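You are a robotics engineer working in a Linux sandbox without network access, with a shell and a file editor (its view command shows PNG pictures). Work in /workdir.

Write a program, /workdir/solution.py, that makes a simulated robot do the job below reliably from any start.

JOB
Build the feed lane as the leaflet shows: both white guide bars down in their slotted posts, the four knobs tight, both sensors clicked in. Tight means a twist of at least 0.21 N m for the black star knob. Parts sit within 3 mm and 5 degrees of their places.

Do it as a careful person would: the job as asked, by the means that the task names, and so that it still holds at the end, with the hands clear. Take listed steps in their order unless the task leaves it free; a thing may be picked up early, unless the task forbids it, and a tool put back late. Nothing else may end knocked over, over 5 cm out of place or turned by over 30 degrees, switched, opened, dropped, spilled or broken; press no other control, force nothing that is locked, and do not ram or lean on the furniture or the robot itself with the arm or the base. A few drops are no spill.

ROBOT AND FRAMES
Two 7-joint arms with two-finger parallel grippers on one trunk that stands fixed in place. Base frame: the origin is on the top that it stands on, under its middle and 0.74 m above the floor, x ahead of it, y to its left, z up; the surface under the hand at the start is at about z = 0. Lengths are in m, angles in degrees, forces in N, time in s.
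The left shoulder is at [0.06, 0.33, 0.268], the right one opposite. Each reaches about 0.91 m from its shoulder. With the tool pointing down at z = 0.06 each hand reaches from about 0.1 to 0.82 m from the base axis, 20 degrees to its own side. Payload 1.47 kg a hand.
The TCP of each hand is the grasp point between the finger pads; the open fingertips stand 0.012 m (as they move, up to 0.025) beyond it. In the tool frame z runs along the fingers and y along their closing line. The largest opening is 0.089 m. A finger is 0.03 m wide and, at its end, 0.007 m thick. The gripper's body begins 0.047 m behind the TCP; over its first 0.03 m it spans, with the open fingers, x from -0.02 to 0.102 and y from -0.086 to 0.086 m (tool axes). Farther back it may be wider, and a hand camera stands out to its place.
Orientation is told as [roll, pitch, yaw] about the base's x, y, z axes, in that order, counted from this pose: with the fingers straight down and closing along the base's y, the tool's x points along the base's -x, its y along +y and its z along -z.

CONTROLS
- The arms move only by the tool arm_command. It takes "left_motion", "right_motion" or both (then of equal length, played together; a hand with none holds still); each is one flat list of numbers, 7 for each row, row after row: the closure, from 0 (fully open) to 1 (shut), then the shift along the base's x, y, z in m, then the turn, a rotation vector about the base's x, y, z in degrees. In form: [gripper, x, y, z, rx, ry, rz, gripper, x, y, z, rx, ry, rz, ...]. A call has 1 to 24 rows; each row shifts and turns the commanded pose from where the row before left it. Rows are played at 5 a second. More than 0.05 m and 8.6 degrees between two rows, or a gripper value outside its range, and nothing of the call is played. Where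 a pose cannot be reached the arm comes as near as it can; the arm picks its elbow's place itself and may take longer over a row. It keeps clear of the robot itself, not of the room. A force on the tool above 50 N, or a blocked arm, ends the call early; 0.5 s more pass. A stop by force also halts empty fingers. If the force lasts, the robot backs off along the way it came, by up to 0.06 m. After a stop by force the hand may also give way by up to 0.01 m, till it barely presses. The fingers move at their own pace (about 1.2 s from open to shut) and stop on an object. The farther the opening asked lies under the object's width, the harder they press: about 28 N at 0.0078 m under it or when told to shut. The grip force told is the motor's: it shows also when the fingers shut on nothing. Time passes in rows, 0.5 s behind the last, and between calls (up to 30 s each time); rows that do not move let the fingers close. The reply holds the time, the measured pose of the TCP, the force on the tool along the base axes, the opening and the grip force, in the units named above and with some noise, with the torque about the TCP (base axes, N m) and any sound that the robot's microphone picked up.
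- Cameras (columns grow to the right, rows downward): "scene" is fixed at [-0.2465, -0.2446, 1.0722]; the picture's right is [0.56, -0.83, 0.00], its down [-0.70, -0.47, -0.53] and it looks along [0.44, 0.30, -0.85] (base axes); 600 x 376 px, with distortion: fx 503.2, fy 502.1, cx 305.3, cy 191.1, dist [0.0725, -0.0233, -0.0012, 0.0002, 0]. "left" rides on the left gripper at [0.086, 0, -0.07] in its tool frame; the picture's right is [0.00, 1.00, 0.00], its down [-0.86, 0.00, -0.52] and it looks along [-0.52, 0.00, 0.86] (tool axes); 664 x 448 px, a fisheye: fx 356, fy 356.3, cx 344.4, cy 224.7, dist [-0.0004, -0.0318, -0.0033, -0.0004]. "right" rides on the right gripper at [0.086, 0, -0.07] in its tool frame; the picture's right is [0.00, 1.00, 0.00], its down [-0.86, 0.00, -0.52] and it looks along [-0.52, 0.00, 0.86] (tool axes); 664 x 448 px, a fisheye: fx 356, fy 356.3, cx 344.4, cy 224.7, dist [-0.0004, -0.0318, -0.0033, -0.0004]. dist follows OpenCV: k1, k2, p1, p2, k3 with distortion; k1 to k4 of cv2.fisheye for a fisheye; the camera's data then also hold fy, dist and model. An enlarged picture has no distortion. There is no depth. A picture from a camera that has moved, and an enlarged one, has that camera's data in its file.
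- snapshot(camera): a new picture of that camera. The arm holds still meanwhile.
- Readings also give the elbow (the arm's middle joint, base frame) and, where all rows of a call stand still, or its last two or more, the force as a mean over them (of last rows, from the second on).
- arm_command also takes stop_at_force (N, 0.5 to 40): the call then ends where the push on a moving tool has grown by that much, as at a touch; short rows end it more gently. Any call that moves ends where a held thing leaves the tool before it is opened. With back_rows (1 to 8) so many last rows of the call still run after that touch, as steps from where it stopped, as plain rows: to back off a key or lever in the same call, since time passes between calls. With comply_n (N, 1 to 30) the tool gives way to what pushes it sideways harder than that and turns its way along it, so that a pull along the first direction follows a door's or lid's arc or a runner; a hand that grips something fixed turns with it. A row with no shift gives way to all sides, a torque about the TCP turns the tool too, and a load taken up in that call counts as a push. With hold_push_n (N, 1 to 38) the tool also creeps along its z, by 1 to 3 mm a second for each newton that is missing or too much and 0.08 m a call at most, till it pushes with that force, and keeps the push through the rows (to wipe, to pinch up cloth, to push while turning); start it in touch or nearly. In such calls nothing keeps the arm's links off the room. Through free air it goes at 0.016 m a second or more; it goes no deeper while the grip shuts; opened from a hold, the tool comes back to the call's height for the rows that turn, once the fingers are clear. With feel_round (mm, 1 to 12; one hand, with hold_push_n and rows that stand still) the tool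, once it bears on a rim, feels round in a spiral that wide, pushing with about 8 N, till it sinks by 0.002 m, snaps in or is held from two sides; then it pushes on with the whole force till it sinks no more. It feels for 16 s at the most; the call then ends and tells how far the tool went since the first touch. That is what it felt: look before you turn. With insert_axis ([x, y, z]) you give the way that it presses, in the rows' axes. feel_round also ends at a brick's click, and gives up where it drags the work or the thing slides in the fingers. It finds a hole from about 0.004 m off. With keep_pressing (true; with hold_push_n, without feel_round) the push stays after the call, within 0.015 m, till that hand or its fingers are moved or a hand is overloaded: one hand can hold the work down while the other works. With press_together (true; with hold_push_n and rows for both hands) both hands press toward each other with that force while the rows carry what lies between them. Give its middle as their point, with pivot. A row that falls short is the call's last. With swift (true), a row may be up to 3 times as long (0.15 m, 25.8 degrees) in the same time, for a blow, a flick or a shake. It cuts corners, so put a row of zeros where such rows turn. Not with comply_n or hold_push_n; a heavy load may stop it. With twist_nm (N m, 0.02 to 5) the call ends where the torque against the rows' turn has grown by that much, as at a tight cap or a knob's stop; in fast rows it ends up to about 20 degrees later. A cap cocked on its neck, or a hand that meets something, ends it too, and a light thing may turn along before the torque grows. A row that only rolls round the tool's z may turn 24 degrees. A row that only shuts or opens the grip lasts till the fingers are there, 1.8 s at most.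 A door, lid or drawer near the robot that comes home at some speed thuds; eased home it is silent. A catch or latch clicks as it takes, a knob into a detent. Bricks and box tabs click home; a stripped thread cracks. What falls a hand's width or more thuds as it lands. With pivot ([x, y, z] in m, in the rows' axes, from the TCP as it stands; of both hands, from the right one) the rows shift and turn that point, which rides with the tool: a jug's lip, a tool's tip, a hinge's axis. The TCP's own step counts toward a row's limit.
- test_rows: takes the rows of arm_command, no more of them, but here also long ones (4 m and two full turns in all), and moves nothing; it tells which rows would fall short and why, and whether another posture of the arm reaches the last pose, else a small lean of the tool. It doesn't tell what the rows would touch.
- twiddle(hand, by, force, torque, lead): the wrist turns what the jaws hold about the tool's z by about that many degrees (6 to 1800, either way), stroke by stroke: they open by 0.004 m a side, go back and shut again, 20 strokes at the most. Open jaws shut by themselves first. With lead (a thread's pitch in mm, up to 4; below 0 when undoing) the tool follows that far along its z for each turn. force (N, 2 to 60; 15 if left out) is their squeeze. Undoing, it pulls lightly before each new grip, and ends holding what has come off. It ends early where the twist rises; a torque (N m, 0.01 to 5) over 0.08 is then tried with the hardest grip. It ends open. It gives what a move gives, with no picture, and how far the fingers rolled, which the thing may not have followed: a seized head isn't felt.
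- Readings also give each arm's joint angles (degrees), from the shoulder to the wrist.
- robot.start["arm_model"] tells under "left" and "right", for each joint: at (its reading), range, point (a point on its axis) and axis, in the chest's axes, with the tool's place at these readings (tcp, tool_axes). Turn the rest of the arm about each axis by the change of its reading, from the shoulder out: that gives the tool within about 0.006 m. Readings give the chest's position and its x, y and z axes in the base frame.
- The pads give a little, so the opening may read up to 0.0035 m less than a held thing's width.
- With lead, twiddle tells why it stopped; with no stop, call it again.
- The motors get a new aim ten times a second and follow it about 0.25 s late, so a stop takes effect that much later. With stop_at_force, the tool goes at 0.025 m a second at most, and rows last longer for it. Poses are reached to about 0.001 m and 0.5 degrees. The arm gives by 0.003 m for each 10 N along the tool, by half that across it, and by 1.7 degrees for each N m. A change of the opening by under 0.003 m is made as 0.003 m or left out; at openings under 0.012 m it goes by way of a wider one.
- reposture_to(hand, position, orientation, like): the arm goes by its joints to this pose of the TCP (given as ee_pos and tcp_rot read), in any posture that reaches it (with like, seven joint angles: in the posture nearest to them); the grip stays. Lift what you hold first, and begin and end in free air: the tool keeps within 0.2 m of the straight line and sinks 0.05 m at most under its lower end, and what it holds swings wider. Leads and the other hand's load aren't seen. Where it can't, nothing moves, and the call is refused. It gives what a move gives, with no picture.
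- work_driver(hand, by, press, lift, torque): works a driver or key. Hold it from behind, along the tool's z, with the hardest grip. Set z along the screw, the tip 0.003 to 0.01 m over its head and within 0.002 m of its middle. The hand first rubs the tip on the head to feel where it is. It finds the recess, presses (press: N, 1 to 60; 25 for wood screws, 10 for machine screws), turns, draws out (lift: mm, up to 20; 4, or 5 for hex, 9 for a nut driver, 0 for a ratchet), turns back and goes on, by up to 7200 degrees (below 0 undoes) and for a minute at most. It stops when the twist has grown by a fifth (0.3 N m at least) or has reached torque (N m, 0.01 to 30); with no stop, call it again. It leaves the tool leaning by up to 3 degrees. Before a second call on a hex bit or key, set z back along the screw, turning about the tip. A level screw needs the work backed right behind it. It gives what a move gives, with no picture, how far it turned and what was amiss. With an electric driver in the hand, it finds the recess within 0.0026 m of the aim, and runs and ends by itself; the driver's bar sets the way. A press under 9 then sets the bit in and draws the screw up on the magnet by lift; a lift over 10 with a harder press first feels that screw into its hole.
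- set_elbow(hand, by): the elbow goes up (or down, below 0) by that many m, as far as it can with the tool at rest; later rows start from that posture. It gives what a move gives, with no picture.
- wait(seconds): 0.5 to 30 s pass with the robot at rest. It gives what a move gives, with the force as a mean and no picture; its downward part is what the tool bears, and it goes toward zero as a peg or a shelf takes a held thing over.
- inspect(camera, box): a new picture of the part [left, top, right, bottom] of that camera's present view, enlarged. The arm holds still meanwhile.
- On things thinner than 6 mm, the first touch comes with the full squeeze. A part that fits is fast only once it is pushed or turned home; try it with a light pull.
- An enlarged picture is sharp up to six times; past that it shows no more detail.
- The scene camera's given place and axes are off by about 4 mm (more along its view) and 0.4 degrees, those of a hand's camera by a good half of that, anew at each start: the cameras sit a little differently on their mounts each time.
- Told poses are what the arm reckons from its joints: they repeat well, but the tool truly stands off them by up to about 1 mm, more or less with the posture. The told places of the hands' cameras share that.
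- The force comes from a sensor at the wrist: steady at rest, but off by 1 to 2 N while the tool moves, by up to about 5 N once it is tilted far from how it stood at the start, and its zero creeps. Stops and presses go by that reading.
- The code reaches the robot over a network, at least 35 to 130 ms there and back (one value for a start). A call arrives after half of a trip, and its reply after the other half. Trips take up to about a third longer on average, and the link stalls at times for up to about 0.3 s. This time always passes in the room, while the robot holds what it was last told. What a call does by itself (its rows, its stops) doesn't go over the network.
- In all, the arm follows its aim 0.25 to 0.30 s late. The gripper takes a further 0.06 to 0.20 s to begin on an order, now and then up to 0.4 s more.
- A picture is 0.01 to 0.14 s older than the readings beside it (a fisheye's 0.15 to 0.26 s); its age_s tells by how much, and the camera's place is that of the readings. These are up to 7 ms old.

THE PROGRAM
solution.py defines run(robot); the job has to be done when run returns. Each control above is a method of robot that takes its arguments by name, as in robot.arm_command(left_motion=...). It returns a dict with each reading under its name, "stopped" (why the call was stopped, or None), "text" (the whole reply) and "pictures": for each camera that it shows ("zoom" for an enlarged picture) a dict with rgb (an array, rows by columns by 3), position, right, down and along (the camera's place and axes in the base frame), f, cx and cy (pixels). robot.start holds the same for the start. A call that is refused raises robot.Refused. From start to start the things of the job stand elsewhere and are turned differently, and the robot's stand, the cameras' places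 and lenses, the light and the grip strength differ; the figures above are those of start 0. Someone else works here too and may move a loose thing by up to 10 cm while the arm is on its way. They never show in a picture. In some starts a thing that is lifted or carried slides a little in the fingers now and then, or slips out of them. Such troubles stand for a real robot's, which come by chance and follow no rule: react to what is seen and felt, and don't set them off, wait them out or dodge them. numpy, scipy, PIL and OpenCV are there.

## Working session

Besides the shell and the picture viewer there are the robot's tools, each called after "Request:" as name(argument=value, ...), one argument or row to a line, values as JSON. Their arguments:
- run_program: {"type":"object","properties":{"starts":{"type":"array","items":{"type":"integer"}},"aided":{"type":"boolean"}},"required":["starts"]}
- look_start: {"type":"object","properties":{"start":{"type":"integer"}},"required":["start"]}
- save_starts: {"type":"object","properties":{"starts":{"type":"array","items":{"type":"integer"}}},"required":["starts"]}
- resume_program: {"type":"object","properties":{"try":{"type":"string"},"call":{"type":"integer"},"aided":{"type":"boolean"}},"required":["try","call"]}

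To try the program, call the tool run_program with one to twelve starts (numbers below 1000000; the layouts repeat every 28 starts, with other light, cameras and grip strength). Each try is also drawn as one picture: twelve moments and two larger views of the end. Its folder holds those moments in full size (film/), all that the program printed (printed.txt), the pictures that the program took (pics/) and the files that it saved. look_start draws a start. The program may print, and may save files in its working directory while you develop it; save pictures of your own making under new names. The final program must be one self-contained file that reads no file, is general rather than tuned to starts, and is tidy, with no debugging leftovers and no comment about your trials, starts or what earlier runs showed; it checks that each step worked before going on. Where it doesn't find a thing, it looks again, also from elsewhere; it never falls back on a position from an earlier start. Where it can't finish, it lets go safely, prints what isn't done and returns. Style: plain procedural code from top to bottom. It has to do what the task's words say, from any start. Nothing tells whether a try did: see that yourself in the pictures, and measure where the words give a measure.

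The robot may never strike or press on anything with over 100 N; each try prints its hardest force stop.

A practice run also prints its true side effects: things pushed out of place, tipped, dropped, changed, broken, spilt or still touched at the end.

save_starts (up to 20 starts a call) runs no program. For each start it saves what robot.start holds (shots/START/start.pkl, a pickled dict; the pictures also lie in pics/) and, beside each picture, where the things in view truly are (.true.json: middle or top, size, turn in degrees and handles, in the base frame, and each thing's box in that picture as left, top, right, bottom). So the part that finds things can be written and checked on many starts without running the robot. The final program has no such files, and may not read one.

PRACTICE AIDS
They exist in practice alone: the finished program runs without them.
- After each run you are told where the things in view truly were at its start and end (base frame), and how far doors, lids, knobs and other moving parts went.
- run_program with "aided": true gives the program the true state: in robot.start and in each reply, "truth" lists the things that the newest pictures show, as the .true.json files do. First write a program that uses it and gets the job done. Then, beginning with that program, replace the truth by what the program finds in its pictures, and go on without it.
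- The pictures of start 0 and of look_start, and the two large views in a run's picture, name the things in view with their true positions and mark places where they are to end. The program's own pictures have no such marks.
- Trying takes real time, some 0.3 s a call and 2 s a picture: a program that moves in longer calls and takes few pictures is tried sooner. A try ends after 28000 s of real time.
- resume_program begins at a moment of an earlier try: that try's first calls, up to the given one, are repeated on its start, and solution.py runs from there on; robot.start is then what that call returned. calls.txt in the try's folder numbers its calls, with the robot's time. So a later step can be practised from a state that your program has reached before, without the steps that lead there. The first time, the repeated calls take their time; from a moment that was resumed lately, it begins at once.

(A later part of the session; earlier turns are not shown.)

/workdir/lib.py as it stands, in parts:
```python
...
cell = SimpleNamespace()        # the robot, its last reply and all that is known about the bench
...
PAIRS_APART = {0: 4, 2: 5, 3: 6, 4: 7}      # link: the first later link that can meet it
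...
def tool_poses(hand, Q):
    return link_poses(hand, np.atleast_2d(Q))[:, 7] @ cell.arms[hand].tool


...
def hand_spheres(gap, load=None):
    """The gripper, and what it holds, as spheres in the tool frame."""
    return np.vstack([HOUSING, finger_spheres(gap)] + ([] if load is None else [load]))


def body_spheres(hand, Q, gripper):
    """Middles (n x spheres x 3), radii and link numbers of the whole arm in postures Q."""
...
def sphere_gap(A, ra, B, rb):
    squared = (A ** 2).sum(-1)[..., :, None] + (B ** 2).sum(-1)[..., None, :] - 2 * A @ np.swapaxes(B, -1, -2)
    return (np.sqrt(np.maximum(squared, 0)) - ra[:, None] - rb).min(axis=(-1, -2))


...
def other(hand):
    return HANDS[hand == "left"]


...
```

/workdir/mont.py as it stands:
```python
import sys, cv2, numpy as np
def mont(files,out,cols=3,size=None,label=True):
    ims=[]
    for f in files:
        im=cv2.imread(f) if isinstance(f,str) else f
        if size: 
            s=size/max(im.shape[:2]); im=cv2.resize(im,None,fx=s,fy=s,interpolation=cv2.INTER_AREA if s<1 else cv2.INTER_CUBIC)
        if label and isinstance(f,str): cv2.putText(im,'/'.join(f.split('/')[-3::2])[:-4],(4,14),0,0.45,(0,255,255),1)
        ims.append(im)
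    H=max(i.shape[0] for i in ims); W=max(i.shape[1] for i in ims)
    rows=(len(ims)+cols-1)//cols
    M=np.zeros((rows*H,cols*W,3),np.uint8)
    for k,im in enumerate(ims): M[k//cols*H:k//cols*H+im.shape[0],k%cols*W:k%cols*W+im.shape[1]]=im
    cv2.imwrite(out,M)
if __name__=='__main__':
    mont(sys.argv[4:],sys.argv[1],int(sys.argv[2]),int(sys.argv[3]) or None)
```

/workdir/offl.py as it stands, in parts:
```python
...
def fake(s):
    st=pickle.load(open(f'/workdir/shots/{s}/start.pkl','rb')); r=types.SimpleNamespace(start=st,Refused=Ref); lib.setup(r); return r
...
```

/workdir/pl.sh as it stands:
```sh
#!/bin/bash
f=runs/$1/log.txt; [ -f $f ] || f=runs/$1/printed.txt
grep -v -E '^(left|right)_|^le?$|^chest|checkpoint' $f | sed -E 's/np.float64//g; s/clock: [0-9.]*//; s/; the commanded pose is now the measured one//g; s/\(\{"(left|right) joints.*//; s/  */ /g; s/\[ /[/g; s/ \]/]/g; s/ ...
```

```bash
cd /workdir; grep -E "REFUSED" runs/015*/printed.txt | sed -E 's/  */ /g; s/runs\/015_//; s/printed.txt//; s/reposture_to was refused//' | cut -c1-330 | awk '!s[substr($0,index($0,"REFUSED"),110)]++' | head -50
```

```text
start1/:[998 1883s] REFUSED right [-22.8 -58.3 -2. 152.7 -1.6 85.6 16.9] [-52.86 -88.63 -6.48 158.45 -6.9 110.04 25.21] [-60.3 -58.8 -4.1 152.1 -1.3 101.6 56.4] : it found no way there; nothing moved
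start1/:[1000 1885s] REFUSED right [-37.6 -73.6 -4.7 155.7 -4.4 97.7 21.3] [-52.86 -88.63 -6.48 158.45 -6.9 110.04 25.21] [-60.3 -58.8 -4.1 152.1 -1.3 101.6 56.4] : it found no way there; nothing moved
start1/:[1002 1886s] REFUSED right [-48.3 -83.8 -24. 159.5 11.5 91.2 18.2] [-58.6 -94.38 -43.72 163.52 27.09 84.55 15.56] [-60.3 -58.8 -4.1 152.1 -1.3 101.6 56.4] : it found no way there; nothing moved
start1/:[1008 1892s] REFUSED right [-50.1 -79.1 -3.5 152.1 1.6 83.5 -0.7] [-52.86 -88.63 -6.48 158.45 -6.9 110.04 25.21] [-60.3 -58.8 -4.1 152.1 -1.3 101.6 56.4] : it found no way there; nothing moved
start1/:[1012 1896s] REFUSED right [-44.2 -92. -12.3 152. -30.2 90. 27.8] [-52.86 -88.63 -6.48 158.45 -6.9 110.04 25.21] [-60.3 -58.8 -4.1 152.1 -1.3 101.6 56.4] : it found no way there; nothing moved
start1/:[1017 1902s] REFUSED right [-45.8 -73.6 -5.4 141.7 -18.5 109.9 21.9] [-52.86 -88.63 -6.48 158.45 -6.9 110.04 25.21] [-60.3 -58.8 -4.1 152.1 -1.3 101.6 56.4] : it found no way there; nothing moved
start1/:[1153 2059s] REFUSED right [-20. -56.8 -2.3 152.2 -1.8 84.7 54.2] [-47.56 -89.42 -8.21 158.26 -8.79 110.92 24.5 ] [-51.4 -59.6 -9.7 152. -4.5 101.7 67. ] : it found no way there; nothing moved
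start1/:[1155 2060s] REFUSED right [-33.8 -73.3 -5.3 155.3 -5.3 97.7 39.1] [-47.56 -89.42 -8.21 158.26 -8.79 110.92 24.5 ] [-51.4 -59.6 -9.7 152. -4.5 101.7 67. ] : it found no way there; nothing moved
start1/:[1157 2062s] REFUSED right [-24.8 -88.4 -10.6 169.4 -34.9 85. 7.2] [-47.56 -89.42 -8.21 158.26 -8.79 110.92 24.5 ] [-51.4 -59.5 -9.7 152. -4.5 101.8 67. ] : it found no way there; nothing moved
start1/:[1161 2066s] REFUSED right [-50.5 -83.5 -18.2 155.8 -40.3 101.4 13.7] [-47.56 -89.42 -8.21 158.26 -8.79 110.92 24.5 ] [-51.4 -59.6 -9.7 152. -4.5 101.7 67. ] : it found no way there; nothing moved
start1/:[1163 2067s] REFUSED right [-51.9 -93.1 -8.4 140.7 -29.1 109.6 39.1] [-47.56 -89.42 -8.21 158.26 -8.79 110.92 24.5 ] [-51.4 -59.6 -9.7 152. -4.5 101.7 67. ] : it found no way there; nothing moved
start1/:[1169 2073s] REFUSED right [-44.2 -70.6 -1.5 148.4 -10.3 86.1 22.4] [-47.56 -89.42 -8.21 158.26 -8.79 110.92 24.5 ] [-51.4 -59.5 -9.7 152. -4.5 101.7 67. ] : it found no way there; nothing moved
start1/:[1454 2426s] REFUSED right [ 66.4 -74.1 19.2 141.9 -11.1 85.7 136.6] [ 68.69 -85.14 28.74 130.69 -34.98 85.61 144.09] [-11.7 -71.1 -31.4 150.1 -19. 107.5 127.2] : it found no way there; nothing moved
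start1/:[2565 3806s] REFUSED right [-24.8 -51.9 1.2 150.3 1.1 81.9 116.5] [-56.29 -80.12 -5.97 157.92 -6.02 102.08 162.12] [-46.6 -60.5 -12.5 151.9 -6.2 102.3 67.1] : it found no way there; nothing moved
start1/:[2567 3808s] REFUSED right [-40.5 -66.2 -2.6 154.2 -2.5 92. 139.2] [-56.29 -80.12 -5.97 157.92 -6.02 102.08 162.12] [-46.6 -60.6 -12.5 151.9 -6.2 102.3 67.1] : it found no way there; nothing moved
start1/:[2570 3810s] REFUSED right [-51.8 -69.3 1.7 144.6 -10.7 107.7 147.7] [-56.29 -80.12 -5.97 157.92 -6.02 102.08 162.12] [-46.6 -60.5 -12.5 151.9 -6.2 102.3 67.1] : it found no way there; nothing moved
start1/:[2574 3814s] REFUSED right [-53. -73.1 -0.4 149.2 12.6 102.3 161.3] [-56.29 -80.12 -5.97 157.92 -6.02 102.08 162.12] [-46.6 -60.5 -12.5 151.9 -6.1 102.3 67.1] : it found no way there; nothing moved
start1/:[2580 3821s] REFUSED right [-52.6 -67.8 -7.8 138.3 0.3 101.2 159.1] [-56.29 -80.12 -5.97 157.92 -6.02 102.08 162.12] [-46.6 -60.5 -12.5 151.9 -6.2 102.3 67.1] : it found no way there; nothing moved
start12/:[742 1763s] REFUSED right [ -1.3 -25. 0.2 60. 1.1 100. 138.7] [ 0.47 -35.48 -8.04 92.3 53.87 50.74 92.37] [ 43.1 -31. 1.5 147.8 -0.2 62.8 134.8] : it found no way there; nothing moved
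start12/:[770 1812s] REFUSED right [ 61.8 -39.9 -58.9 135.4 145.4 -73.4 -152. ] [ 47.19 -9.45 -49.42 136.91 90.48 -12.31 -126.22] [ 43. -31. 1.5 147.8 -0.2 62.8 134.8] : it found no way there; nothing moved
start12/:[772 1815s] REFUSED right [ 65.6 -21.9 -48.9 134.9 110.4 -37.2 -121.7] [ 72.16 -4.89 -40.89 134.4 74.28 -2.24 -91.21] [ 43. -31. 1.5 147.8 -0.2 62.8 134.8] : it found no way there; nothing moved
start5/:[480 927s] REFUSED left [ 61.2 1.5 6. 115.8 0.4 62.4 -38.3] [ 81.18 18.01 -1.02 96.42 0.35 65.59 -129.94] [ 88. -39.9 -1. 44.9 3.4 45. 142.3] : it found no way there; nothing moved
start5/:[482 929s] REFUSED left [ 69.2 10. 4.6 105.7 0.1 64.3 -83.9] [ 81.18 18.01 -1.02 96.42 0.35 65.59 -129.94] [ 88. -39.9 -1. 44.9 3.4 45. 142.3] : it found no way there; nothing moved
start5/:[487 934s] REFUSED left [ 61.9 16.4 11. 96.5 -1.7 69.1 -117.4] [ 81.18 18.01 -1.02 96.42 0.35 65.59 -129.94] [ 88.3 -39.9 -1. 45. 3.6 44.9 142.3] : it found no way there; nothing moved
start5/:[491 938s] REFUSED left [ 69.1 13.1 -11.3 101.6 -16.1 86.2 -129.2] [ 81.18 18.01 -1.02 96.42 0.35 65.59 -129.94] [ 88.2 -39.9 -1. 44.9 3.6 45. 142.3] : it found no way there; nothing moved
start5/:[494 941s] REFUSED left [ 66.2 32.8 -17.2 76. 3.6 73. -102.5] [ 81.18 18.01 -1.02 96.42 0.35 65.59 -129.94] [ 88.2 -39.9 -1.1 44.9 3.6 45. 142.3] : it found no way there; nothing moved
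start5/:[498 947s] REFUSED left [ 60.7 10.8 -13.2 89.8 17.3 70.8 -111.9] [ 81.18 18.01 -1.02 96.42 0.35 65.59 -129.94] [ 88.1 -40. -1. 45.1 3.7 44.8 142.2] : it found no way there; nothing moved
start5/:[501 951s] REFUSED left [ 76.2 3.5 -4.6 100.7 23.6 67.5 -134.1] [ 81.18 18.01 -1.02 96.42 0.35 65.59 -129.94] [ 88.1 -39.9 -1. 45. 3.7 44.9 142.2] : it found no way there; nothing moved
start5/:[505 956s] REFUSED left [ 76.2 3.4 -4.6 100.9 23.6 67.3 -134. ] [ 81.86 18.01 -1.81 96.41 0.62 65.59 -130.12] [ 88.1 -39.6 -1.1 44.3 3.4 45.5 141. ] : it found no way there; nothing moved
start5/:[510 960s] REFUSED left [ 63.9 7. -9.3 110.9 24.2 65.4 -138.7] [ 81.86 18.01 -1.81 96.41 0.62 65.59 -130.12] [ 88. -39.7 -1.1 44.4 3.4 45.5 141. ] : it found no way there; nothing moved
start5/:[512 961s] REFUSED left [ 63.6 -3.6 -8.1 114.8 -1.7 61. -162.1] [ 81.86 18.01 -1.81 96.41 0.62 65.59 -130.12] [ 88.1 -39.7 -1.1 44.5 3.4 45.4 141. ] : it found no way there; nothing moved
start5/:[515 963s] REFUSED left [ 73.2 -1.6 6.4 120. -30.2 83.4 -135.3] [ 81.86 18.01 -1.81 96.41 0.62 65.59 -130.12] [ 88.1 -39.7 -1.1 44.4 3.4 45.5 141. ] : it found no way there; nothing moved
start5/:[519 968s] REFUSED left [ 59.5 4. -0.9 95.1 -14.6 77. -149.3] [ 81.86 18.01 -1.81 96.41 0.62 65.59 -130.12] [ 88. -39.8 -1.1 44.5 3.5 45.4 141. ] : it found no way there; nothing moved
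start5/:[523 973s] REFUSED left [ 67.6 -6.8 -15.5 80.8 -19.6 89.6 -149.8] [ 81.86 18.01 -1.81 96.41 0.62 65.59 -130.12] [ 88. -39.8 -1.1 44.5 3.6 45.4 140.9] : it found no way there; nothing moved
start5/:[527 977s] REFUSED left [ 67.6 -6.8 -15.6 80.8 -19.6 89.6 -149.8] [ 80.01 18. 0.33 96.42 -0.11 65.59 -129.63] [ 88.4 -40.3 -1. 45.7 3.5 44.5 139.6] : it found no way there; nothing moved
start5/:[532 981s] REFUSED left [ 57.9 1.2 17.2 93.1 12.7 83.6 -139.9] [ 80.01 18. 0.33 96.42 -0.11 65.59 -129.63] [ 88.3 -40.3 -1. 45.6 3.5 44.5 139.6] : it found no way there; nothing moved
start5/:[536 986s] REFUSED left [ 49.2 4.7 13.9 81. 4. 81.7 -131.3] [ 80.01 18. 0.33 96.42 -0.11 65.59 -129.63] [ 88.3 -40.4 -1.1 45.8 3.5 44.4 139.5] : it found no way there; nothing moved
start5/:[540 991s] REFUSED left [ 68.3 13.7 -8. 92.3 0.6 46.2 -116.9] [ 80.01 18. 0.33 96.42 -0.11 65.59 -129.63] [ 88.3 -40.4 -1. 45.7 3.5 44.5 139.6] : it found no way there; nothing moved
start5/:[544 995s] REFUSED left [ 74.7 9.7 1.7 84. -19. 80.6 -126.9] [ 80.01 18. 0.33 96.42 -0.11 65.59 -129.63] [ 88.3 -40.4 -1.1 45.8 3.6 44.4 139.5] : it found no way there; nothing moved
start5/:[548 1001s] REFUSED left [ 58.3 -4.8 6.8 104.7 -8. 85.6 -148.3] [ 80.01 18. 0.33 96.42 -0.11 65.59 -129.63] [ 88.3 -40.4 -1.1 45.8 3.6 44.4 139.5] : it found no way there; nothing moved
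start5/:[552 1005s] REFUSED left [ 58.3 -4.8 6.8 104.7 -8. 85.7 -148.3] [ 72.29 18.21 9.27 96.4 -3.17 65.65 -127.59] [ 88.3 -40.2 -1. 45.3 3.3 44.8 138.3] : it found no way there; nothing moved
start5/:[557 1011s] REFUSED left [ 86.2 -3.8 -2. 104.1 -10.2 63.4 -130.7] [ 72.29 18.21 9.27 96.4 -3.17 65.65 -127.59] [ 88.3 -40.2 -1. 45.3 3.3 44.8 138.4] : it found no way there; nothing moved
start5/:[561 1017s] REFUSED left [ 67.3 6.7 -3.4 96.9 -24.5 67.9 -123.4] [ 72.29 18.21 9.27 96.4 -3.17 65.65 -127.59] [ 88.3 -40.2 -1. 45.3 3.3 44.8 138.3] : it found no way there; nothing moved
start5/:[566 1024s] REFUSED left [ 56.1 1.1 -3.7 84. 26.3 65.3 -116.6] [ 72.29 18.21 9.27 96.4 -3.17 65.65 -127.59] [ 88.3 -40.2 -1.1 45.3 3.4 44.8 138.3] : it found no way there; nothing moved
start5/:[571 1030s] REFUSED left [ 52.2 -0.2 25.1 103.7 12. 67.5 -118.3] [ 72.29 18.21 9.27 96.4 -3.17 65.65 -127.59] [ 88.2 -40.1 -1.1 45.2 3.4 44.9 138.3] : it found no way there; nothing moved
start5/:[575 1034s] REFUSED left [ 72.9 17.4 0.5 80.3 10.4 62.4 -116.4] [ 72.29 18.21 9.27 96.4 -3.17 65.65 -127.59] [ 88.2 -40.2 -1. 45.3 3.4 44.8 138.3] : it found no way there; nothing moved
start5/:[579 1038s] REFUSED left [ 72.9 17.5 0.4 80.2 10.5 62.5 -116.4] [ 80.21 18. 0.11 96.42 -0.04 65.59 -129.68] [ 88.3 -39.9 -1. 44.8 3.1 45.3 137.2] : it found no way there; nothing moved
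start5/:[584 1043s] REFUSED left [ 61.7 1.8 12.4 84.4 -19.7 50.5 -135. ] [ 80.21 18. 0.11 96.42 -0.04 65.59 -129.68] [ 88.2 -39.9 -1. 44.8 3.1 45.2 137.2] : it found no way there; nothing moved
start5/:[589 1049s] REFUSED left [ 71.4 11.9 -18.6 88.8 -3.9 80.6 -128.6] [ 80.21 18. 0.11 96.42 -0.04 65.59 -129.68] [ 88.2 -39.9 -1. 44.7 3.1 45.3 137.2] : it found no way there; nothing moved
start5/:[595 1056s] REFUSED left [ 89.2 12.8 -17. 100.3 -8.2 72.7 -142.1] [ 80.21 18. 0.11 96.42 -0.04 65.59 -129.68] [ 88.2 -39.9 -1. 44.8 3.2 45.3 137.1] : it found no way there; nothing moved
```

View /workdir/start0/pics/000_scene.png

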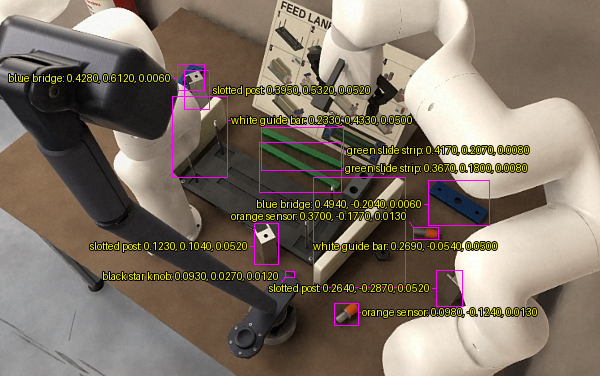

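```bash
cd /workdir; cat devp.py | head -60; cat t14.py; cat offl.py
```

```text
from offl import *
import dev, json, os
NOM=np.eye(4); NOM[:3,0]=(0,1,0); NOM[:3,1]=(-0.8572,0,-0.515); NOM[:3,2]=(-0.515,0,0.8572); NOM[:3,3]=(0.0866,0,-0.0698)
def fpic(path,hand='right',gap=0.0888,robot=False):
    d=dev.load(path); p=lib.read_picture(hand,d)
    if not robot:
        tool=p.pose@inv(NOM); g=hand_spheres(gap); p.spheres=np.c_[carry(tool,g[:,:3]),g[:,3]]
    return p
def draw(p,items,things=(),scale=1,gain=1.0):
    im=cv2.resize(np.clip(p.rgb*gain,0,255).astype(np.uint8),None,fx=scale,fy=scale,interpolation=cv2.INTER_CUBIC)
    for form,T in items:
        pts,_=visible_edges(p,form,T,things)
        for u,v in (project(p,carry(T,pts))+0.5)*scale-0.5:
            cv2.circle(im,(int(round(u*16)),int(round(v*16))),8,(0,255,255),-1,cv2.LINE_AA,4)
    return im
def yaw_of(T): return np.degrees(np.arctan2(T[1,0],T[0,0]))
def data(run):
    d=pickle.load(open(f'/workdir/runs/{run}/data.pkl','rb'))
    for p in d['pics']:
        p.rgb=p.rgb.astype(np.float32); p.fingers=[(FINGER,T) for T in p.fingers]
    return d
from mont import mont
def show(ims,name='m1.png',cols=3,size=None): mont([np.ascontiguousarray(np.clip(i,0,255).astype(np.uint8)[:,:,::-1]) for i in ims],'/workdir/pics/'+name,cols,size)
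RUNS={s:('012' if s in (0,6) else '013')+f'_start{s}' for s in range(14)}
def vis_idx(picture,form,T,things=()):
    eye=picture.pose[:3,3]; pts=pts_of(picture,form,T); px=project(picture,carry(T,pts))
    keep=((px>4)&(px<np.array(picture.rgb.shape[1::-1])-5)).all(axis=1); pl=carry(T,pts[keep])
    keep[keep]=~(behind_spheres(pl,eye,picture.spheres)|hidden(pl,eye,[(form,T),*things,*picture.fingers])); return keep
def pts_of(picture,form,T):
    e=form.edges; return e[:,:3]+e[:,6:7]*unit(np.cross(e[:,3:6],carry(inv(T),picture.pose[:3,3])-e[:,:3]))
def lin(make,dims,names,picture,place,v,spread,width,things=()):
    """normal equations rows for own values and dims"""
    form=make(dims); T=place(v,picture); k=vis_idx(picture,form,T,things)
    if k.sum()<5: return None
    P=pts_of(picture,form,T)[k]; px=project(picture,carry(T,P)); tg=project(picture,carry(T,P+form.edges[k,3:6]))-px; n=unit(tg)@[[0,1],[-1,0]]
    g=norm(carry(T,P)-picture.pose[:3,3],axis=1)/picture.f[0]
    J=[((project(picture,carry(place(v+d,picture),P))-px)*n).sum(1)*100*g for d in 0.01*np.diag(spread)]
    for nm in names:
        f2=make({**dims,nm:dims[nm]+1e-6})
        if len(f2.edges)!=len(form.edges): f2=make({**dims,nm:dims[nm]-1e-6}); sg=-1
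        else: sg=1
        J.append(sg*((project(picture,carry(T,pts_of(picture,f2,T)[k]))-px)*n).sum(1)*1000*g)
    wh,st=edge_candidates(picture,px,n,int(3*width/np.median(g))+4); wh=wh*g[:,None]
    w=np.maximum(width,0.7*g)[:,None]; m=st*np.exp(-.5*(wh/w)**2); sh=m/(m.sum(1,keepdims=True)+.25)*np.minimum(norm(tg,axis=1)/5,1)[:,None]*0.1/w**2
    J=np.array(J).T; return (J.T*sh.sum(1))@J, (sh*wh).sum(1)@J
def caldata(s):
    d=data(RUNS[s]); M=pickle.load(open('/workdir/mounts.pkl','rb'))[s]; d['plate']=M['plate']
    for p in d['pics']: p.pose=p.pose@M[p.hand]
    return d
def tpose(t):
    T=flat(*t['centre'],t['yaw'])
    if t['tilt']>45: T=T@pose(turn=(0,t['tilt'],0))
    return T
# offline: plan the whole job on a saved layout
from devp import *
import sys
def layout(s):
    fake(s); plate,parts=pickle.load(open(f'layouts/{s}.pkl','rb')); set_plate(plate); cell.parts=parts
    for p in parts:
        if p.kind=='sensor' and s==7 and p.pose[0,3]>0.1: p.pose=flat(*p.pose[:3,3],-90)@pose(turn=(0,96,0))
        if p.kind=='sensor' and s==13 and p.pose[0,3]<0.2: p.pose=flat(*p.pose[:3,3],45.6)@pose(turn=(0,90,0))
for s in map(int,sys.argv[1:]):
    layout(s); print(s,end=' ')
    def pk(part,plan): cell.cur=part; cell.plan=plan; cell.sl=round(slant_of(part.pose@plan.grasp.tool))
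    def fi(hand,goals,seat): cell.cur.pose=goals[0]; cell.cur.seat=seat; print(f'{cell.cur.kind[:2]}{hand[0].upper()}{cell.sl or ""}',end='')
    def sd(hand,goals): cell.cur.pose=goals[0]; print(f'({cell.cur.kind[:2]}{hand[0].upper()}{cell.sl or ""}>{goals[0][0,3]:.2f},{goals[0][1,3]:.2f}{"U" if cell.cur.kind=="sensor" and goals[0][2,2]>.9 else ""})',end='')
    def dg(part,plan): part.pose=nudged(part.pose,plan.shift); print(f'<drag {part.kind[:2]}{plan.hand[0].upper()}{slant_of(plan.poses[1]):.0f} {plan.shift[:2]}>',end='')
    lib.pick,lib.fit_in,lib.set_down,lib.drag,lib.survey,lib.log=pk,fi,sd,dg,lambda k:None,lambda *a:print('AHEAD',a[1],end=' ') if a[0]=='ahead' else None
    for kind in ORDER:
        t0=time.time()
        if kind in ('post','bar'): clear_ahead(kind); print(f'[{time.time()-t0:.0f}]' if time.time()-t0>2 else '',end='')
        for _ in range(8):
            if not loose(kind) or not open_seats(kind): break
            t0=time.time()
            try: fit_next(kind)
            except Trouble as e: print('!!',e,[p.pose[:3,3] for p in loose(kind)],end=' '); break
            finally: print(f'[{time.time()-t0:.0f}]' if time.time()-t0>2 else '',end=' ',flush=True)
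    print()
import pickle, types, numpy as np, importlib
import lib
from lib import *
class Ref(Exception): pass
def fake(s):
    st=pickle.load(open(f'/workdir/shots/{s}/start.pkl','rb')); r=types.SimpleNamespace(start=st,Refused=Ref); lib.setup(r); return r
np.set_printoptions(precision=3,suppress=True,linewidth=180)
```

```bash
cd /workdir; cat > t20.py <<'EOF'
from offl import *
import re,glob
def pairs(hand,q,qo,gap=0.0888):
    m,r,o=body_spheres(hand,q[None],hand_spheres(gap)); m=m[0]
    m2,r2,o2=body_spheres(other(hand),qo[None],hand_spheres(0.0888)); m2=m2[0]
    out={}
    g=lambda A,ra,B,rb: round(1000*sphere_gap(A,ra,B,rb))
    best=min((g(m[o==a],r[o==a],m2[o2==b],r2[o2==b]),a,b) for a in np.unique(o) if a>0 for b in np.unique(o2))
    mast=min((g(m[o==a],r[o==a],cell.mast[:,:3],cell.mast[:,3]),a) for a in np.unique(o) if a>0)
    own=min((g(m[o==a],r[o==a],m[o==b],r[o==b]),a,b) for a,l in PAIRS_APART.items() for b in np.unique(o) if b>=l)
    return 'other',[int(x) for x in best],'mast',[int(x) for x in mast],'own',[int(x) for x in own]
if __name__=='__main__':
  for f in sorted(glob.glob('runs/015*/printed.txt')):
    s=int(f.split('start')[1].split('/')[0]); fake(s); seen=set()
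    for l in open(f):
        if 'REFUSED' in l:
            hand=l.split()[3]; v=[np.array(x.split(),float) for x in re.findall(r'\[([^\]]*)\]',l)[1:4]]
            key=tuple(np.round(v[1]/8))
            if key in seen: continue
            seen.add(key); print(s,hand,v[1].round(),*pairs(hand,v[1],v[2]), tool_poses(hand,v[1])[0][:3,3])
EOF
python3 t20.py
```

```text
1 right [-53. -89.  -6. 158.  -7. 110.  25.] other [158, 3, 3] mast [28, 3] own [29, 0, 7] [ 0.082 -0.412  0.27 ]
1 right [-59. -94. -44. 164.  27.  85.  16.] other [174, 3, 3] mast [36, 3] own [89, 0, 7] [ 0.181 -0.443  0.391]
1 right [-48. -89.  -8. 158.  -9. 111.  24.] other [185, 3, 3] mast [54, 3] own [33, 0, 7] [ 0.081 -0.412  0.27 ]
1 right [ 69. -85.  29. 131. -35.  86. 144.] other [443, 2, 2] mast [183, 7] own [168, 2, 5] [ 0.075 -0.218  0.595]
1 right [-56. -80.  -6. 158.  -6. 102. 162.] other [158, 3, 3] mast [20, 3] own [29, 0, 7] [ 0.099 -0.442  0.27 ]
12 right [  0. -35.  -8.  92.  54.  51.  92.] other [321, 2, 7] mast [191, 2] own [211, 4, 7] [ 0.411 -0.298  0.842]
12 right [  47.   -9.  -49.  137.   90.  -12. -126.] other [364, 5, 7] mast [211, 2] own [158, 2, 5] [ 0.556 -0.47   0.237]
12 right [ 72.  -5. -41. 134.  74.  -2. -91.] other [184, 6, 7] mast [238, 2] own [162, 2, 5] [ 0.567 -0.117  0.253]
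5 left [  81.   18.   -1.   96.    0.   66. -130.] other [11, 7, 0] mast [152, 4] own [202, 4, 7] [ 0.154 -0.222  0.213]
5 left [  72.   18.    9.   96.   -3.   66. -128.] other [12, 7, 0] mast [161, 4] own [202, 4, 7] [ 0.155 -0.222  0.213]
5 left [  67.   19.   16.   96.   -5.   66. -126.] other [11, 7, 0] mast [167, 4] own [202, 4, 7] [ 0.154 -0.222  0.213]
5 left [  60.   19.   23.   96.   -8.   66. -124.] other [12, 7, 0] mast [171, 7] own [202, 4, 7] [ 0.155 -0.222  0.213]
7 right [ -61.   46.   69.  112. -156.  -50.   74.] other [412, 7, 7] mast [264, 2] own [140, 4, 7] [ 0.445 -0.162  0.225]
```

```bash
cd /workdir; python3 -c "
from offl import *
r=fake(1); print(cell.arms['right'].limits); print(cell.arms['left'].limits); print(cell.arms['right'].points)
"; ./pl.sh 015_start1 | grep -n -E "knob|twiddle|Trouble|stopped" | sed -n 1,70p | cut -c1-230; cat t_col.py | head -40
```

```text
[[-175.  175.]
 [-116.  118.]
 [-175.  175.]
 [  -3.  181.]
 [-175.  175.]
 [ -95.  178.]
 [-175.  175.]]
[[-175.  175.]
 [-116.  118.]
 [-175.  175.]
 [  -3.  181.]
 [-175.  175.]
 [ -95.  178.]
 [-175.  175.]]
[[ 0.06  -0.33   0.268]
 [ 0.06  -0.33   0.268]
 [ 0.06  -0.33   0.561]
 [ 0.112 -0.33   0.561]
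 [ 0.035 -0.33   0.904]
 [ 0.035 -0.33   0.904]
 [-0.041 -0.33   1.001]]
10:[58 94s] new knob [.194 .209 .012] .739 .56
12:[64 100s] new knob [.095 -.031 .012] .775 .466
16:[68 105s] new knob [.174 -.462 .012] .773 .469
19:[72 111s] new knob [.385 -.583 .012] .744 .604
29:Trouble: the strip cannot be brought to its place.
38: <211 arm_command stopped: stopped in row 11 (right hand): the held thing left the tool>
39:Trouble: stopped in row 11 (right hand): the held thing left the tool.
55:Trouble: the strip cannot be brought to its place.
90: <352 arm_command stopped: stopped in row 5 (right hand): the held thing left the tool>
91:Trouble: stopped in row 5 (right hand): the held thing left the tool.
192:[588 948s] plan knob right [.385 -.583 .012] 0 .002
193:[591 954s] locate knob [1.96 1.5 .04] [-.002 -.001 .] .487 [.48 .505] [.371 .223 .945]
194:[593 957s] locate knob [-.344 -.34 1.367] [-.023 .017 -.] .565 [.519 .629] [.171 .044 .269]
196:Trouble: the fingers did not close on the knob as expected.
197:[605 971s] new knob [.33 -.554 .012] .786 .425
198:[605 971s] plan knob right [.33 -.554 .012] 0 .003
199:[608 976s] locate knob [.568 -.617 .194] [-.003 -.003 .] .481 [.458 .517] [.377 .217 .944]
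200:[610 978s] locate knob [.107 -.254 1.074] [-.029 .011 -.] .581 [.523 .654] [.174 .043 .271]
206:[623 1060s] twiddle None [-2.45 -.23 4.87] [-28.7 -76.3 30.3 171.1 28.7 84.4 116.5] ({'fingers rolled': 1040.0, 'strokes': 7}, 'fingers rolled: 1040.0 | strokes: 7')
207:[624 1123s] twiddle None [-1.148 .574 1.067] [-26 -74.2 28.1 171.8 27.2 82.1 108.6] ({'fingers rolled': 890.0, 'strokes': 6}, 'fingers rolled: 890.0 | strokes: 6')
208:[625 1157s] twiddle the twist at the wrist rose to the torque asked for [-1.65 -.03 -.63] [17.3 -68 -12.1 173.1 -11.9 75.8 -34.8] ({'fingers rolled': 216.0, 'strokes': 4}
209:[630 1162s] seat knob [.218 .742 .976] [.775 -.62 -.] .498 [.189 .22 .36]
210:[630 1162s] plan knob right [.174 -.462 .012] 1 .002
211:[635 1170s] locate knob [2.16 1.48 .16] [.006 .005 -.] .483 [.466 .508] [.369 .215 .943]
212:[637 1172s] locate knob [-.473 -.583 1.031] [.002 -.035 -.] .482 [.507 .465] [.186 .045 .286]
218:[650 1252s] twiddle None [-1.59 -2.03 5.11] [44.4 -5.1 -39.6 132.1 175.8 -51.2 174.6] ({'fingers rolled': 683.0, 'strokes': 7}, 'fingers rolled: 683.0 | strokes: 7')
219:[651 1288s] twiddle the arm has no room for the strokes [-1.49 -.23 5.81] [44.3 -5.1 -39.2 131.9 176 -51.3 175.] ({'fingers rolled': 2.0, 'strokes': 5}, 'fingers rolled: 
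220:Trouble: the arm fell short of its aim.
221:[657 1295s] plan knob right [.337 -.315 .146] 1 .945
222:[661 1302s] locate knob [1.198 -1.021 .004] [-.06 .106 -.001] .487 [.491 .48] [.39 .108 .558]
223:[663 1304s] locate knob [.611 .511 -.122] [.022 .143 .001] .512 [.512 .528] [.183 .046 .279]
225:Trouble: the arm fell short of its aim.
226: <671 arm_command stopped: stopped in row 4 (right hand): the held thing left the tool>
227:Trouble: stopped in row 4 (right hand): the held thing left the tool.
229:[836 1518s] plan knob right [.194 .209 .012] 3 .0
230:[845 1536s] locate knob [-.81 -2.86 .17] [-.004 0 -.] .523 [.483 .572] [.367 .209 .941]
231:[847 1538s] locate knob [.828 .781 1.192] [-.011 -.031 .] .553 [.494 .626] [.178 .043 .276]
241:[862 1638s] twiddle None [-4.65 .03 4.98] [-.2 -25.9 62.3 140 25.3 54.2 175.3] ({'fingers rolled': 1210.0, 'strokes': 7}, 'fingers rolled: 1210.0 | strokes: 7')
242:[863 1702s] twiddle None [-3.55 1.23 1.08] [-2.3 -26.6 64.4 140.1 26.5 53.7 175.8] ({'fingers rolled': 900.0, 'strokes': 6}, 'fingers rolled: 900.0 | strokes: 6')
243:[864 1726s] twiddle the twist at the wrist rose to the torque asked for [-4.65 .53 .98] [15.8 -16.3 47.8 140.4 12.4 50.9 95.4] ({'fingers rolled': 84.0, 'strokes': 3}, 'f
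244:[869 1730s] seat knob [.076 .071 .827] [-.341 .004 -.] .552 [.206 .192 .376]
252:Trouble: the arm did not take the planned posture.
260:Trouble: the arm did not take the planned posture.
261:[1315 2249s] relay knob right [.095 -.031 .012] [.445 -.105 .012] 15.0
262:[1320 2262s] locate knob [1.22 -1.6 .24] [-.004 -.003 -.] .534 [.539 .527] [.318 .449 .926]
263:[1322 2264s] locate knob [-.748 .503 .566] [-.101 .008 -.] .562 [.571 .545] [.151 .239 .253]
273:[1499 2482s] plan knob right [.445 -.105 .012] 1 .0
274:[1504 2491s] locate knob [.585 .282 .084] [-.003 -.002 .] .466 [.454 .496] [.379 .226 .946]
275:[1506 2493s] locate knob [-.727 -.138 1.049] [-.045 -.018 -.] .633 [.595 .682] [.172 .043 .265]
280:Trouble: the arm fell short of its aim.
281:Trouble: the arm fell short of its aim.
285:[1675 2687s] plan knob right [.445 -.195 .012] 1 .0
286:[1679 2695s] locate knob [.809 .333 .064] [-0 -.001 .] .481 [.469 .511] [.376 .224 .945]
287:[1681 2698s] locate knob [-.689 -.037 .816] [-.034 .008 -.] .623 [.564 .69] [.173 .043 .266]
292:Trouble: the arm fell short of its aim.
293:Trouble: the arm fell short of its aim.
297:[1851 2900s] plan knob right [.445 -.195 .012] 1 .0
298:[1855 2907s] locate knob [1.233 .312 .078] [-.005 -.002 .] .473 [.456 .504] [.374 .222 .944]
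299:[1857 2909s] locate knob [.083 -.028 .88] [-.064 .023 -.] .627 [.567 .693] [.172 .043 .266]
304:Trouble: the arm fell short of its aim.
305:Trouble: the arm fell short of its aim.
311:[2031 3115s] plan knob right [.445 -.195 .012] 1 .0
312:[2035 3123s] locate knob [1.091 .216 .064] [-.002 0 .] .486 [.478 .508] [.371 .221 .944]
313:[2037 3125s] locate knob [-.756 -.276 .503] [-.035 .012 -.] .621 [.568 .683] [.176 .043 .269]
318:Trouble: the arm fell short of its aim.
319:Trouble: the arm fell short of its aim.
324:[2218 3344s] plan knob right [.205 .135 .012] 1 .0
325:[2224 3357s] locate knob [-4.19 -1.22 .07] [.004 .001 .] .489 [.461 .532] [.359 .204 .938]
326:[2226 3359s] locate knob [.703 .613 .745] [.01 -.031 -.] .558 [.497 .637] [.182 .045 .28]
331:Trouble: the arm fell short of its aim.
from dev import *
import collections
C=collections.defaultdict(list)
for s in range(14):
  for c in ('left','right'):
    pic=load(f'shots/{s}/pics/000_{c}.png'); tr=json.load(open(f'shots/{s}/pics/000_{c}.true.json'))['things']
    im=cv2.GaussianBlur(pic['rgb'].astype(np.float32),(0,0),0.7); L=np.log(im+4)
    F=np.stack([L[...,0]-L[...,2],L[...,1]-(L[...,0]+L[...,2])/2,L.mean(-1)],-1)
    U,V=np.meshgrid(np.arange(664.),np.arange(448.)); P=onz(pic,np.stack([U,V],-1),0)
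    ys=[t['centre'][1] for t in tr if 'bar' in t['name']]
    m=(P[...,0]>0)&(P[...,0]<0.65)&(V<270)&(np.abs(P[...,1]-(np.mean(ys) if ys else 0))<0.55)&(F[...,0]>0.25)&(F[...,0]<1.0)&(np.abs(F[...,1])<0.12)&(F[...,2]>2.8)&(F[...,2]<5)
    if m.sum()<500: continue
    ref=np.median(F[m],axis=0); print(s,c,ref.round(2),np.percentile(F[m][:,0],[10,90]).round(2),'white',np.median(F[440:446,250:420].reshape(-1,3),axis=0).round(2),'finger',np.median(F[330:360,170:195].reshape(-1,3),axis=0).round(2))
    for t in tr:
        n=t['name'].split()[-1]; p=np.array(t['centre']); p[2]=t['foot_top_z'][1]
        a=np.radians(t['yaw']); off={'post':0.012,'knob':0.009,'bridge':0.015}.get(n,0)
        p[:2]+=off*np.array([-np.sin(a),np.cos(a)]) if n=='post' else off*np.array([np.cos(a),np.sin(a)])
        u,v=proj(pic,p)
        if 40<u<620 and 5<v<270 and n!='sensor': C[n].append(F[int(round(v)),int(round(u))]-ref)
np.set_printoptions(precision=2,suppress=True,linewidth=200)
for n,v in C.items(): print(n,len(v)); print(np.percentile(v,[0,10,25,50,75,90,100],axis=0).T)
```

```bash
cd /workdir; grep -h "twiddle" runs/015_start{1,7,12}/printed.txt | sed -E 's/  */ /g' | cut -c1-420 | head -14; grep -n -B12 -A14 "seat strip" runs/015_start12/printed.txt | cut -c1-200 | sed -E 's/  */ /g' | head -70
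```

```text
[623 1060s] twiddle None [-2.45 -0.23 4.87] [-28.7 -76.3 30.3 171.1 28.7 84.4 116.5] ({'fingers rolled': 1040.0, 'strokes': 7}, 'fingers rolled: 1040.0 | strokes: 7')
[624 1123s] twiddle None [-1.148 0.574 1.067] [-26. -74.2 28.1 171.8 27.2 82.1 108.6] ({'fingers rolled': 890.0, 'strokes': 6}, 'fingers rolled: 890.0 | strokes: 6')
[625 1157s] twiddle the twist at the wrist rose to the torque asked for [-1.65 -0.03 -0.63] [ 17.3 -68. -12.1 173.1 -11.9 75.8 -34.8] ({'fingers rolled': 216.0, 'strokes': 4}, 'fingers rolled: 216.0 | strokes: 4 | stopped: the twist at the wrist rose to the torque asked for')
[650 1252s] twiddle None [-1.59 -2.03 5.11] [ 44.4 -5.1 -39.6 132.1 175.8 -51.2 174.6] ({'fingers rolled': 683.0, 'strokes': 7}, 'fingers rolled: 683.0 | strokes: 7')
[651 1288s] twiddle the arm has no room for the strokes [-1.49 -0.23 5.81] [ 44.3 -5.1 -39.2 131.9 176. -51.3 175. ] ({'fingers rolled': 2.0, 'strokes': 5}, 'fingers rolled: 2.0 | strokes: 5 | stopped: the arm has no room for the strokes')
[862 1638s] twiddle None [-4.65 0.03 4.98] [ -0.2 -25.9 62.3 140. 25.3 54.2 175.3] ({'fingers rolled': 1210.0, 'strokes': 7}, 'fingers rolled: 1210.0 | strokes: 7')
[863 1702s] twiddle None [-3.55 1.23 1.08] [ -2.3 -26.6 64.4 140.1 26.5 53.7 175.8] ({'fingers rolled': 900.0, 'strokes': 6}, 'fingers rolled: 900.0 | strokes: 6')
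[864 1726s] twiddle the twist at the wrist rose to the torque asked for [-4.65 0.53 0.98] [ 15.8 -16.3 47.8 140.4 12.4 50.9 95.4] ({'fingers rolled': 84.0, 'strokes': 3}, 'fingers rolled: 84.0 | strokes: 3 | stopped: the twist at the wrist rose to the torque asked for')
[545 952s] twiddle None [0.97 0.22 5.19] [-51.8 -65.9 24.6 170. 23. 74.9 123.1] ({'head pan, tilt': [-21.7, 60.2], 'fingers rolled': 1070.0, 'strokes': 7}, 'head pan, tilt: [-21.7, 60.2] | fingers rolled: 1070.0 | strokes: 7')
[546 1015s] twiddle None [0.471 0.123 0.691] [-55.3 -66.1 28.1 169.9 26. 75.6 140.6] ({'head pan, tilt': [-21.7, 60.2], 'fingers rolled': 920.0, 'strokes': 6}, 'head pan, tilt: [-21.7, 60.2] | fingers rolled: 920.0 | strokes: 6')
[547 1041s] twiddle the twist at the wrist rose to the torque asked for [ 0.671 0.123 -0.609] [-41. -61.8 14.7 171.2 13.6 70.6 93.3] ({'head pan, tilt': [-21.7, 60.2], 'fingers rolled': 131.0, 'strokes': 3}, 'head pan, tilt: [-21.7, 60.2] | fingers rolled: 131.0 | strokes: 3 | stopped: the twist at the wrist rose to the torque asked for')
[578 1148s] twiddle None [-0.06 -0.23 5.7 ] [-54.1 -38.7 35.5 155.7 24.8 60.1 175.1] ({'head pan, tilt': [-21.7, 60.2], 'fingers rolled': 930.0, 'strokes': 6}, 'head pan, tilt: [-21.7, 60.2] | fingers rolled: 930.0 | strokes: 6')
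[579 1210s] twiddle None [-0.16 -0.13 2.7 ] [-53.8 -38.7 35.5 156.4 25.3 59.1 175.5] ({'head pan, tilt': [-21.7, 60.2], 'fingers rolled': 900.0, 'strokes': 6}, 'head pan, tilt: [-21.7, 60.2] | fingers rolled: 900.0 | strokes: 6')
[580 1248s] twiddle the twist at the wrist rose to the torque asked for [-0.56 -0.13 1.9 ] [-41.6 -35. 23.9 157.3 16.6 55.9 128.4] ({'head pan, tilt': [-21.7, 60.2], 'fingers rolled': 307.0, 'strokes': 4}, 'head pan, tilt: [-21.7, 60.2] | fingers rolled: 307.0 | strokes: 4 | stopped: the twist at the wrist rose to the torque asked for')
40-[126 169s] in hand [-0.973 0.121 1.391] [-0.01 1.84 0.1 ] [0.611 0.646] [0.545 0.653 0.679]
41-[129 171s] in hand [0.244 0.088 0.469] [-0.014 0.528 -0.076] [0.618 0.619] [0.493 0.623 0.725]
42-[131 175s] set down [-0.01 -0.766 0.053]
43-[134 179s] checkpoint
44-[134 179s] plan strip right [ 0.46 -0.021 0.008] 1 0.0
45-[137 183s] locate strip [-0.53 -0.247 -0.63 ] [-0.019 0. -0.239] 0.776 [0.681 0.836] [0.371 0.131 0.812]
46-[139 185s] locate strip [ 0.542 0.469 -0.381] [ 0.183 -0.006 0.12 ] 0.725 [0.439 0.817] [0.125 0.053 0.362]
47-[143 191s] grip 0.018 [-0.542 -0.196 0.727] [ 0.15 -0.13 0.16]
48-[144 192s] lifted 0.018 [ 0.2 -0.3 -0.5] [-0.06 -0.04 0. ]
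49-[149 199s] in hand [-0.836 0.239 1.162] [-0.03 2.13 0.07] [0.561 0.659] [0.624 0.637 0.764]
50-[149 199s] base [0.248 0.344 0.484] [-0.019 0.051 -0.012] 0.62 [0.098 0.073 0.125]
51-[151 203s] sank -0.554 [-0.2 -0.3 0.8]
52:[156 209s] seat strip [ 0.2 0.18 -3.21] [0.801 0.063 0.09 ] 0.677 [0.139 0.207 0.954]
53-[156 209s] checkpoint
54-[156 209s] drag strip left [0.389 0.018 0.008] [0.035 0. 0. ] 0.0
55-[160 216s] locate strip [-1.6 -0.4 -0.36] [-0.011 -0.034 0.125] 0.615 [0.64 0.624] [0.51 0.249 0.718]
56-[164 227s] dragged None [34.61 0.76 -2.77] [35. 0. 0.] [ 0. -0.2 0.2]
57-[199 267s] new strip [0.407 0.014 0.008] 0.806 0.59
58-[199 267s] checkpoint
59-[199 267s] plan strip left [0.407 0.014 0.008] 0 0.01
60-[203 277s] locate strip [ 2.59 2.68 -0.41] [-0.002 -0.002 0.211] 0.422 [0.589 0.423] [0.392 0.158 0.963]
61-[205 280s] locate strip [-0.228 -0.984 0.373] [-0.076 0.006 -0.24 ] 0.357 [0.286 0.431] [0.109 0.092 0.909]
62-Trouble: the strip is not where it was seen.
63-[209 286s] checkpoint
64-[221 302s] new strip [0.405 0.018 0.008] 0.81 0.589
65-[221 302s] plan strip left [0.405 0.018 0.008] 0 0.049
66-[225 308s] locate strip [-0.257 -0.321 0.028] [-0.034 0.001 0.02 ] 0.421 [0.552 0.427] [0.394 0.167 0.909]
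67-[227 310s] locate strip [-1.4 0.2 1.94] [-0.088 -0. -0.137] 0.438 [0.42 0.428] [0.104 0.073 0.449]
68-[231 316s] grip 0.016 [-0.302 0.372 0.142] [ 0.17 -0.23 0.72]
69-[232 318s] lifted 0.016 [-0.2 -0.4 -0.6] [0.001 0.05 0.01 ]
70-[237 324s] in hand [ 0.82 -0.49 10.74] [ 0.049 -1.362 -0.012] [0.483 0.56 ] [0.364 0.573 0.651]
71-[237 324s] base [-0.581 -0.53 0.751] [-0.062 -0.092 0.019] 0.508 [0.105 0.096 0.112]
72-[239 328s] sank -4.36 [-0.3 -0.6 -0.6]
73:[244 332s] seat strip [-1.02 -1.04 -2.45] [-2.25 -0.16 -0.07] 0.634 [0.143 0.193 0.961]
74-[244 332s] checkpoint
75-[244 332s] plan block right [0.155 0.013 0.027] 0 0.004
76-[250 345s] locate block [ 1.96 0.53 -0.09] [-0.023 -0.034 0.024] 0.763 [0.796 0.755] [0.198 0.393 0.885]
77-[252 347s] locate block [-0.075 -0.063 0.847] [-0.049 0.261 0.281] 0.605 [0.646 0.532] [0.054 0.125 0.247]
78-[256 353s] grip 0.022 [ 0.178 -0.074 0.463] [0.06 0.01 0.62]
79-[257 354s] lifted 0.022 [ 0.2 -0.1 -0.7] [-0.023 -0.028 0. ]
80-[262 361s] in hand [-0.663 0.96 -0.015] [ 0.077 0.376 -0.055] [0.567 0.571] [0.533 0.632 0.653]
81-[262 361s] base [-0.082 0.384 0.29 ] [ 0.005 0.147 -0. ] 0.571 [0.107 0.07 0.166]
82-[264 365s] sank 3.5 [ 0. -0.2 -0.6]
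83-[265 382s] felt ({"right joints allow a turn about the tool's z of": [180.0, -240.0], 'the right tool went since the first touch': [-0.0021, -0.0027, 0.0002], 'head pan, tilt': [-9.9, 64.5]}, "r
84-[265 382s] at [-1.59 -2.33 0.4 ]
85-Trouble: the arm fell short of its aim.
86-[271 391s] checkpoint
87-[271 391s] plan block right [ 0.284 -0.217 0.039] 0 1.76
```

```bash
cd /workdir; ls runs/015_start12 | head -30; sed -n 262,272p runs/015_start12/calls.txt | cut -c1-300; ./pl.sh 015_start1 | sed -n 273,294p | cut -c1-250; sed -n 1508,1520p runs/015_start1/calls.txt | cut -c1-250
```

```text
calls.txt
film
film.png
k_0038_survey.pkl
k_0041_survey.pkl
k_0044_survey.pkl
k_0047_survey.pkl
k_0051_survey.pkl
k_0055_survey.pkl
k_0058_survey.pkl
k_0061_survey.pkl
k_0064_survey.pkl
k_0070_survey.pkl
k_0074_survey.pkl
k_0077_survey.pkl
k_0091_locate.pkl
k_0093_locate.pkl
k_0103_grip.pkl
k_0106_grip.pkl
k_0114_locate.pkl
k_0116_locate.pkl
k_0126_grip.pkl
k_0129_grip.pkl
k_0137_locate.pkl
k_0139_locate.pkl
k_0149_grip.pkl
k_0149_plate.pkl
k_0156_after.pkl
k_0160_locate.pkl
k_0168_survey.pkl
262 361.6 s inspect
263 363.0 s arm_command
264 364.8 s arm_command
265 382.0 s arm_command
266 383.4 s arm_command
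267 385.0 s arm_command
268 386.8 s arm_command
269 387.8 s arm_command
270 389.4 s arm_command
271 390.8 s arm_command
272 393.8 s reposture_to
[1499 2482s] plan knob right [.445 -.105 .012] 1 .0
[1504 2491s] locate knob [.585 .282 .084] [-.003 -.002 .] .466 [.454 .496] [.379 .226 .946]
[1506 2493s] locate knob [-.727 -.138 1.049] [-.045 -.018 -.] .633 [.595 .682] [.172 .043 .265]
[1510 2499s] grip .031 [-.45 -.313 .095] [0 -.12 .07]
[1511 2500s] lifted .031 [-.3 -.2 -1.] [.02 .04 .]
[1516 2506s] in hand [.074 -.771 .61] [-.001 .211 .] [.482 .446] [.451 .55 .535]
[1516 2506s] base [-.154 .6 -.502] [-.04 -.014 .004] .408 [.281 .181 .497]
Trouble: the arm fell short of its aim.
Trouble: the arm fell short of its aim.
[1526 2518s] in hand [.003 -.112 -.682] [.014 -.19 -.] [.474 .479] [.417 .518 .508]
[1529 2521s] in hand [-.103 .242 .356] [-.148 -.432 -.] [.506 .442] [.471 .59 .557]
[1531 2525s] set down [.425 .289 .848]
[1675 2687s] plan knob right [.445 -.195 .012] 1 .0
[1679 2695s] locate knob [.809 .333 .064] [-0 -.001 .] .481 [.469 .511] [.376 .224 .945]
[1681 2698s] locate knob [-.689 -.037 .816] [-.034 .008 -.] .623 [.564 .69] [.173 .043 .266]
[1685 2704s] grip .031 [.323 -.161 -.651] [.02 -.52 .11]
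[1686 2705s] lifted .031 [-.1 -.2 -1.] [-.02 -0 .01]
[1691 2710s] in hand [.252 -.846 .351] [-.062 -.002 .] [.488 .432] [.453 .563 .537]
[1691 2710s] base [.088 .801 -.548] [-.028 -.01 .042] .417 [.272 .159 .46]
Trouble: the arm fell short of its aim.
Trouble: the arm fell short of its aim.
[1701 2723s] in hand [-.162 .069 -.233] [-.011 -.4 .] [.471 .482] [.406 .537 .5]
1508 2512.0 s arm_command
1509 2513.0 s arm_command
1510 2514.4 s arm_command
1511 2515.4 s arm_command
1512 2518.2 s reposture_to
1513 2518.3 s snapshot
1514 2521.3 s arm_command
1515 2521.3 s snapshot
1516 2521.4 s inspect
1517 2522.7 s arm_command
1518 2524.8 s arm_command
1519 2526.0 s arm_command
1520 2527.6 s arm_command
```

```bash
cd /workdir; cat kv.py; python3 kv.py 015_start12 225 227 237:0 237:1 244:0 244:1
```

```text
from devp import *
import glob, sys
def kload(f):
    k=pickle.load(open(f,'rb'))
    for p in k['pics']:
        p.rgb=cv2.imdecode(p.rgb,1).astype(np.float32); p.fingers=[(FINGER,T) for T in p.fingers]
    return k
def kthings(k,skip=None): return [(PLATE,k['plate'])]+[(SHAPES[p['kind']],p['pose']) for p in k['parts'] if not (skip and p['held'])]
def kview(run,n,which=-1,scale=1,gain=1.3):
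    fs=sorted(glob.glob(f'runs/{run}/k_{n:04d}_*.pkl')); ks=[kload(f) for f in fs]; p=ks[0]['pics'][which]
    things=[(SHAPES[q['kind']],q['pose']) for q in ks[-1]['parts'] if norm(q['pose'][:3,3]-ks[0]['T'][:3,3])>0.02 or len(ks)>1 and not q['held']]
    im=cv2.resize(np.clip(p.rgb*gain,0,255).astype(np.uint8),None,fx=scale,fy=scale,interpolation=cv2.INTER_CUBIC)
    for k in ks:
        th=things+[(SHAPES[j['kind']],j['T']) for j in ks if j is not k]
        pts,_=visible_edges(p,SHAPES[k['kind']],k['T'],th)
        for u,v in (project(p,carry(k['T'],pts))+0.5)*scale-0.5: cv2.circle(im,(int(round(u*16)),int(round(v*16))),10,(0,255,255) if k['kind']=='plate' else (255,0,255),-1,cv2.LINE_AA,4)
    cv2.putText(im,f'{run} {n} {ks[0]["tag"]}',(5,20),0,0.6,(255,255,0),1)
    return im
if __name__=='__main__':
    fake(0); ims=[]
    for a in sys.argv[2:]:
        n,w=(a.split(':')+['-1'])[:2]; ims.append(kview(sys.argv[1],int(n),int(w)))
    print([i.shape for i in ims]); show(ims,'m1.png',int(os.environ.get('COLS',3)))
[(448, 664, 3), (664, 664, 3), (448, 664, 3), (664, 664, 3), (448, 664, 3), (664, 664, 3)]
```

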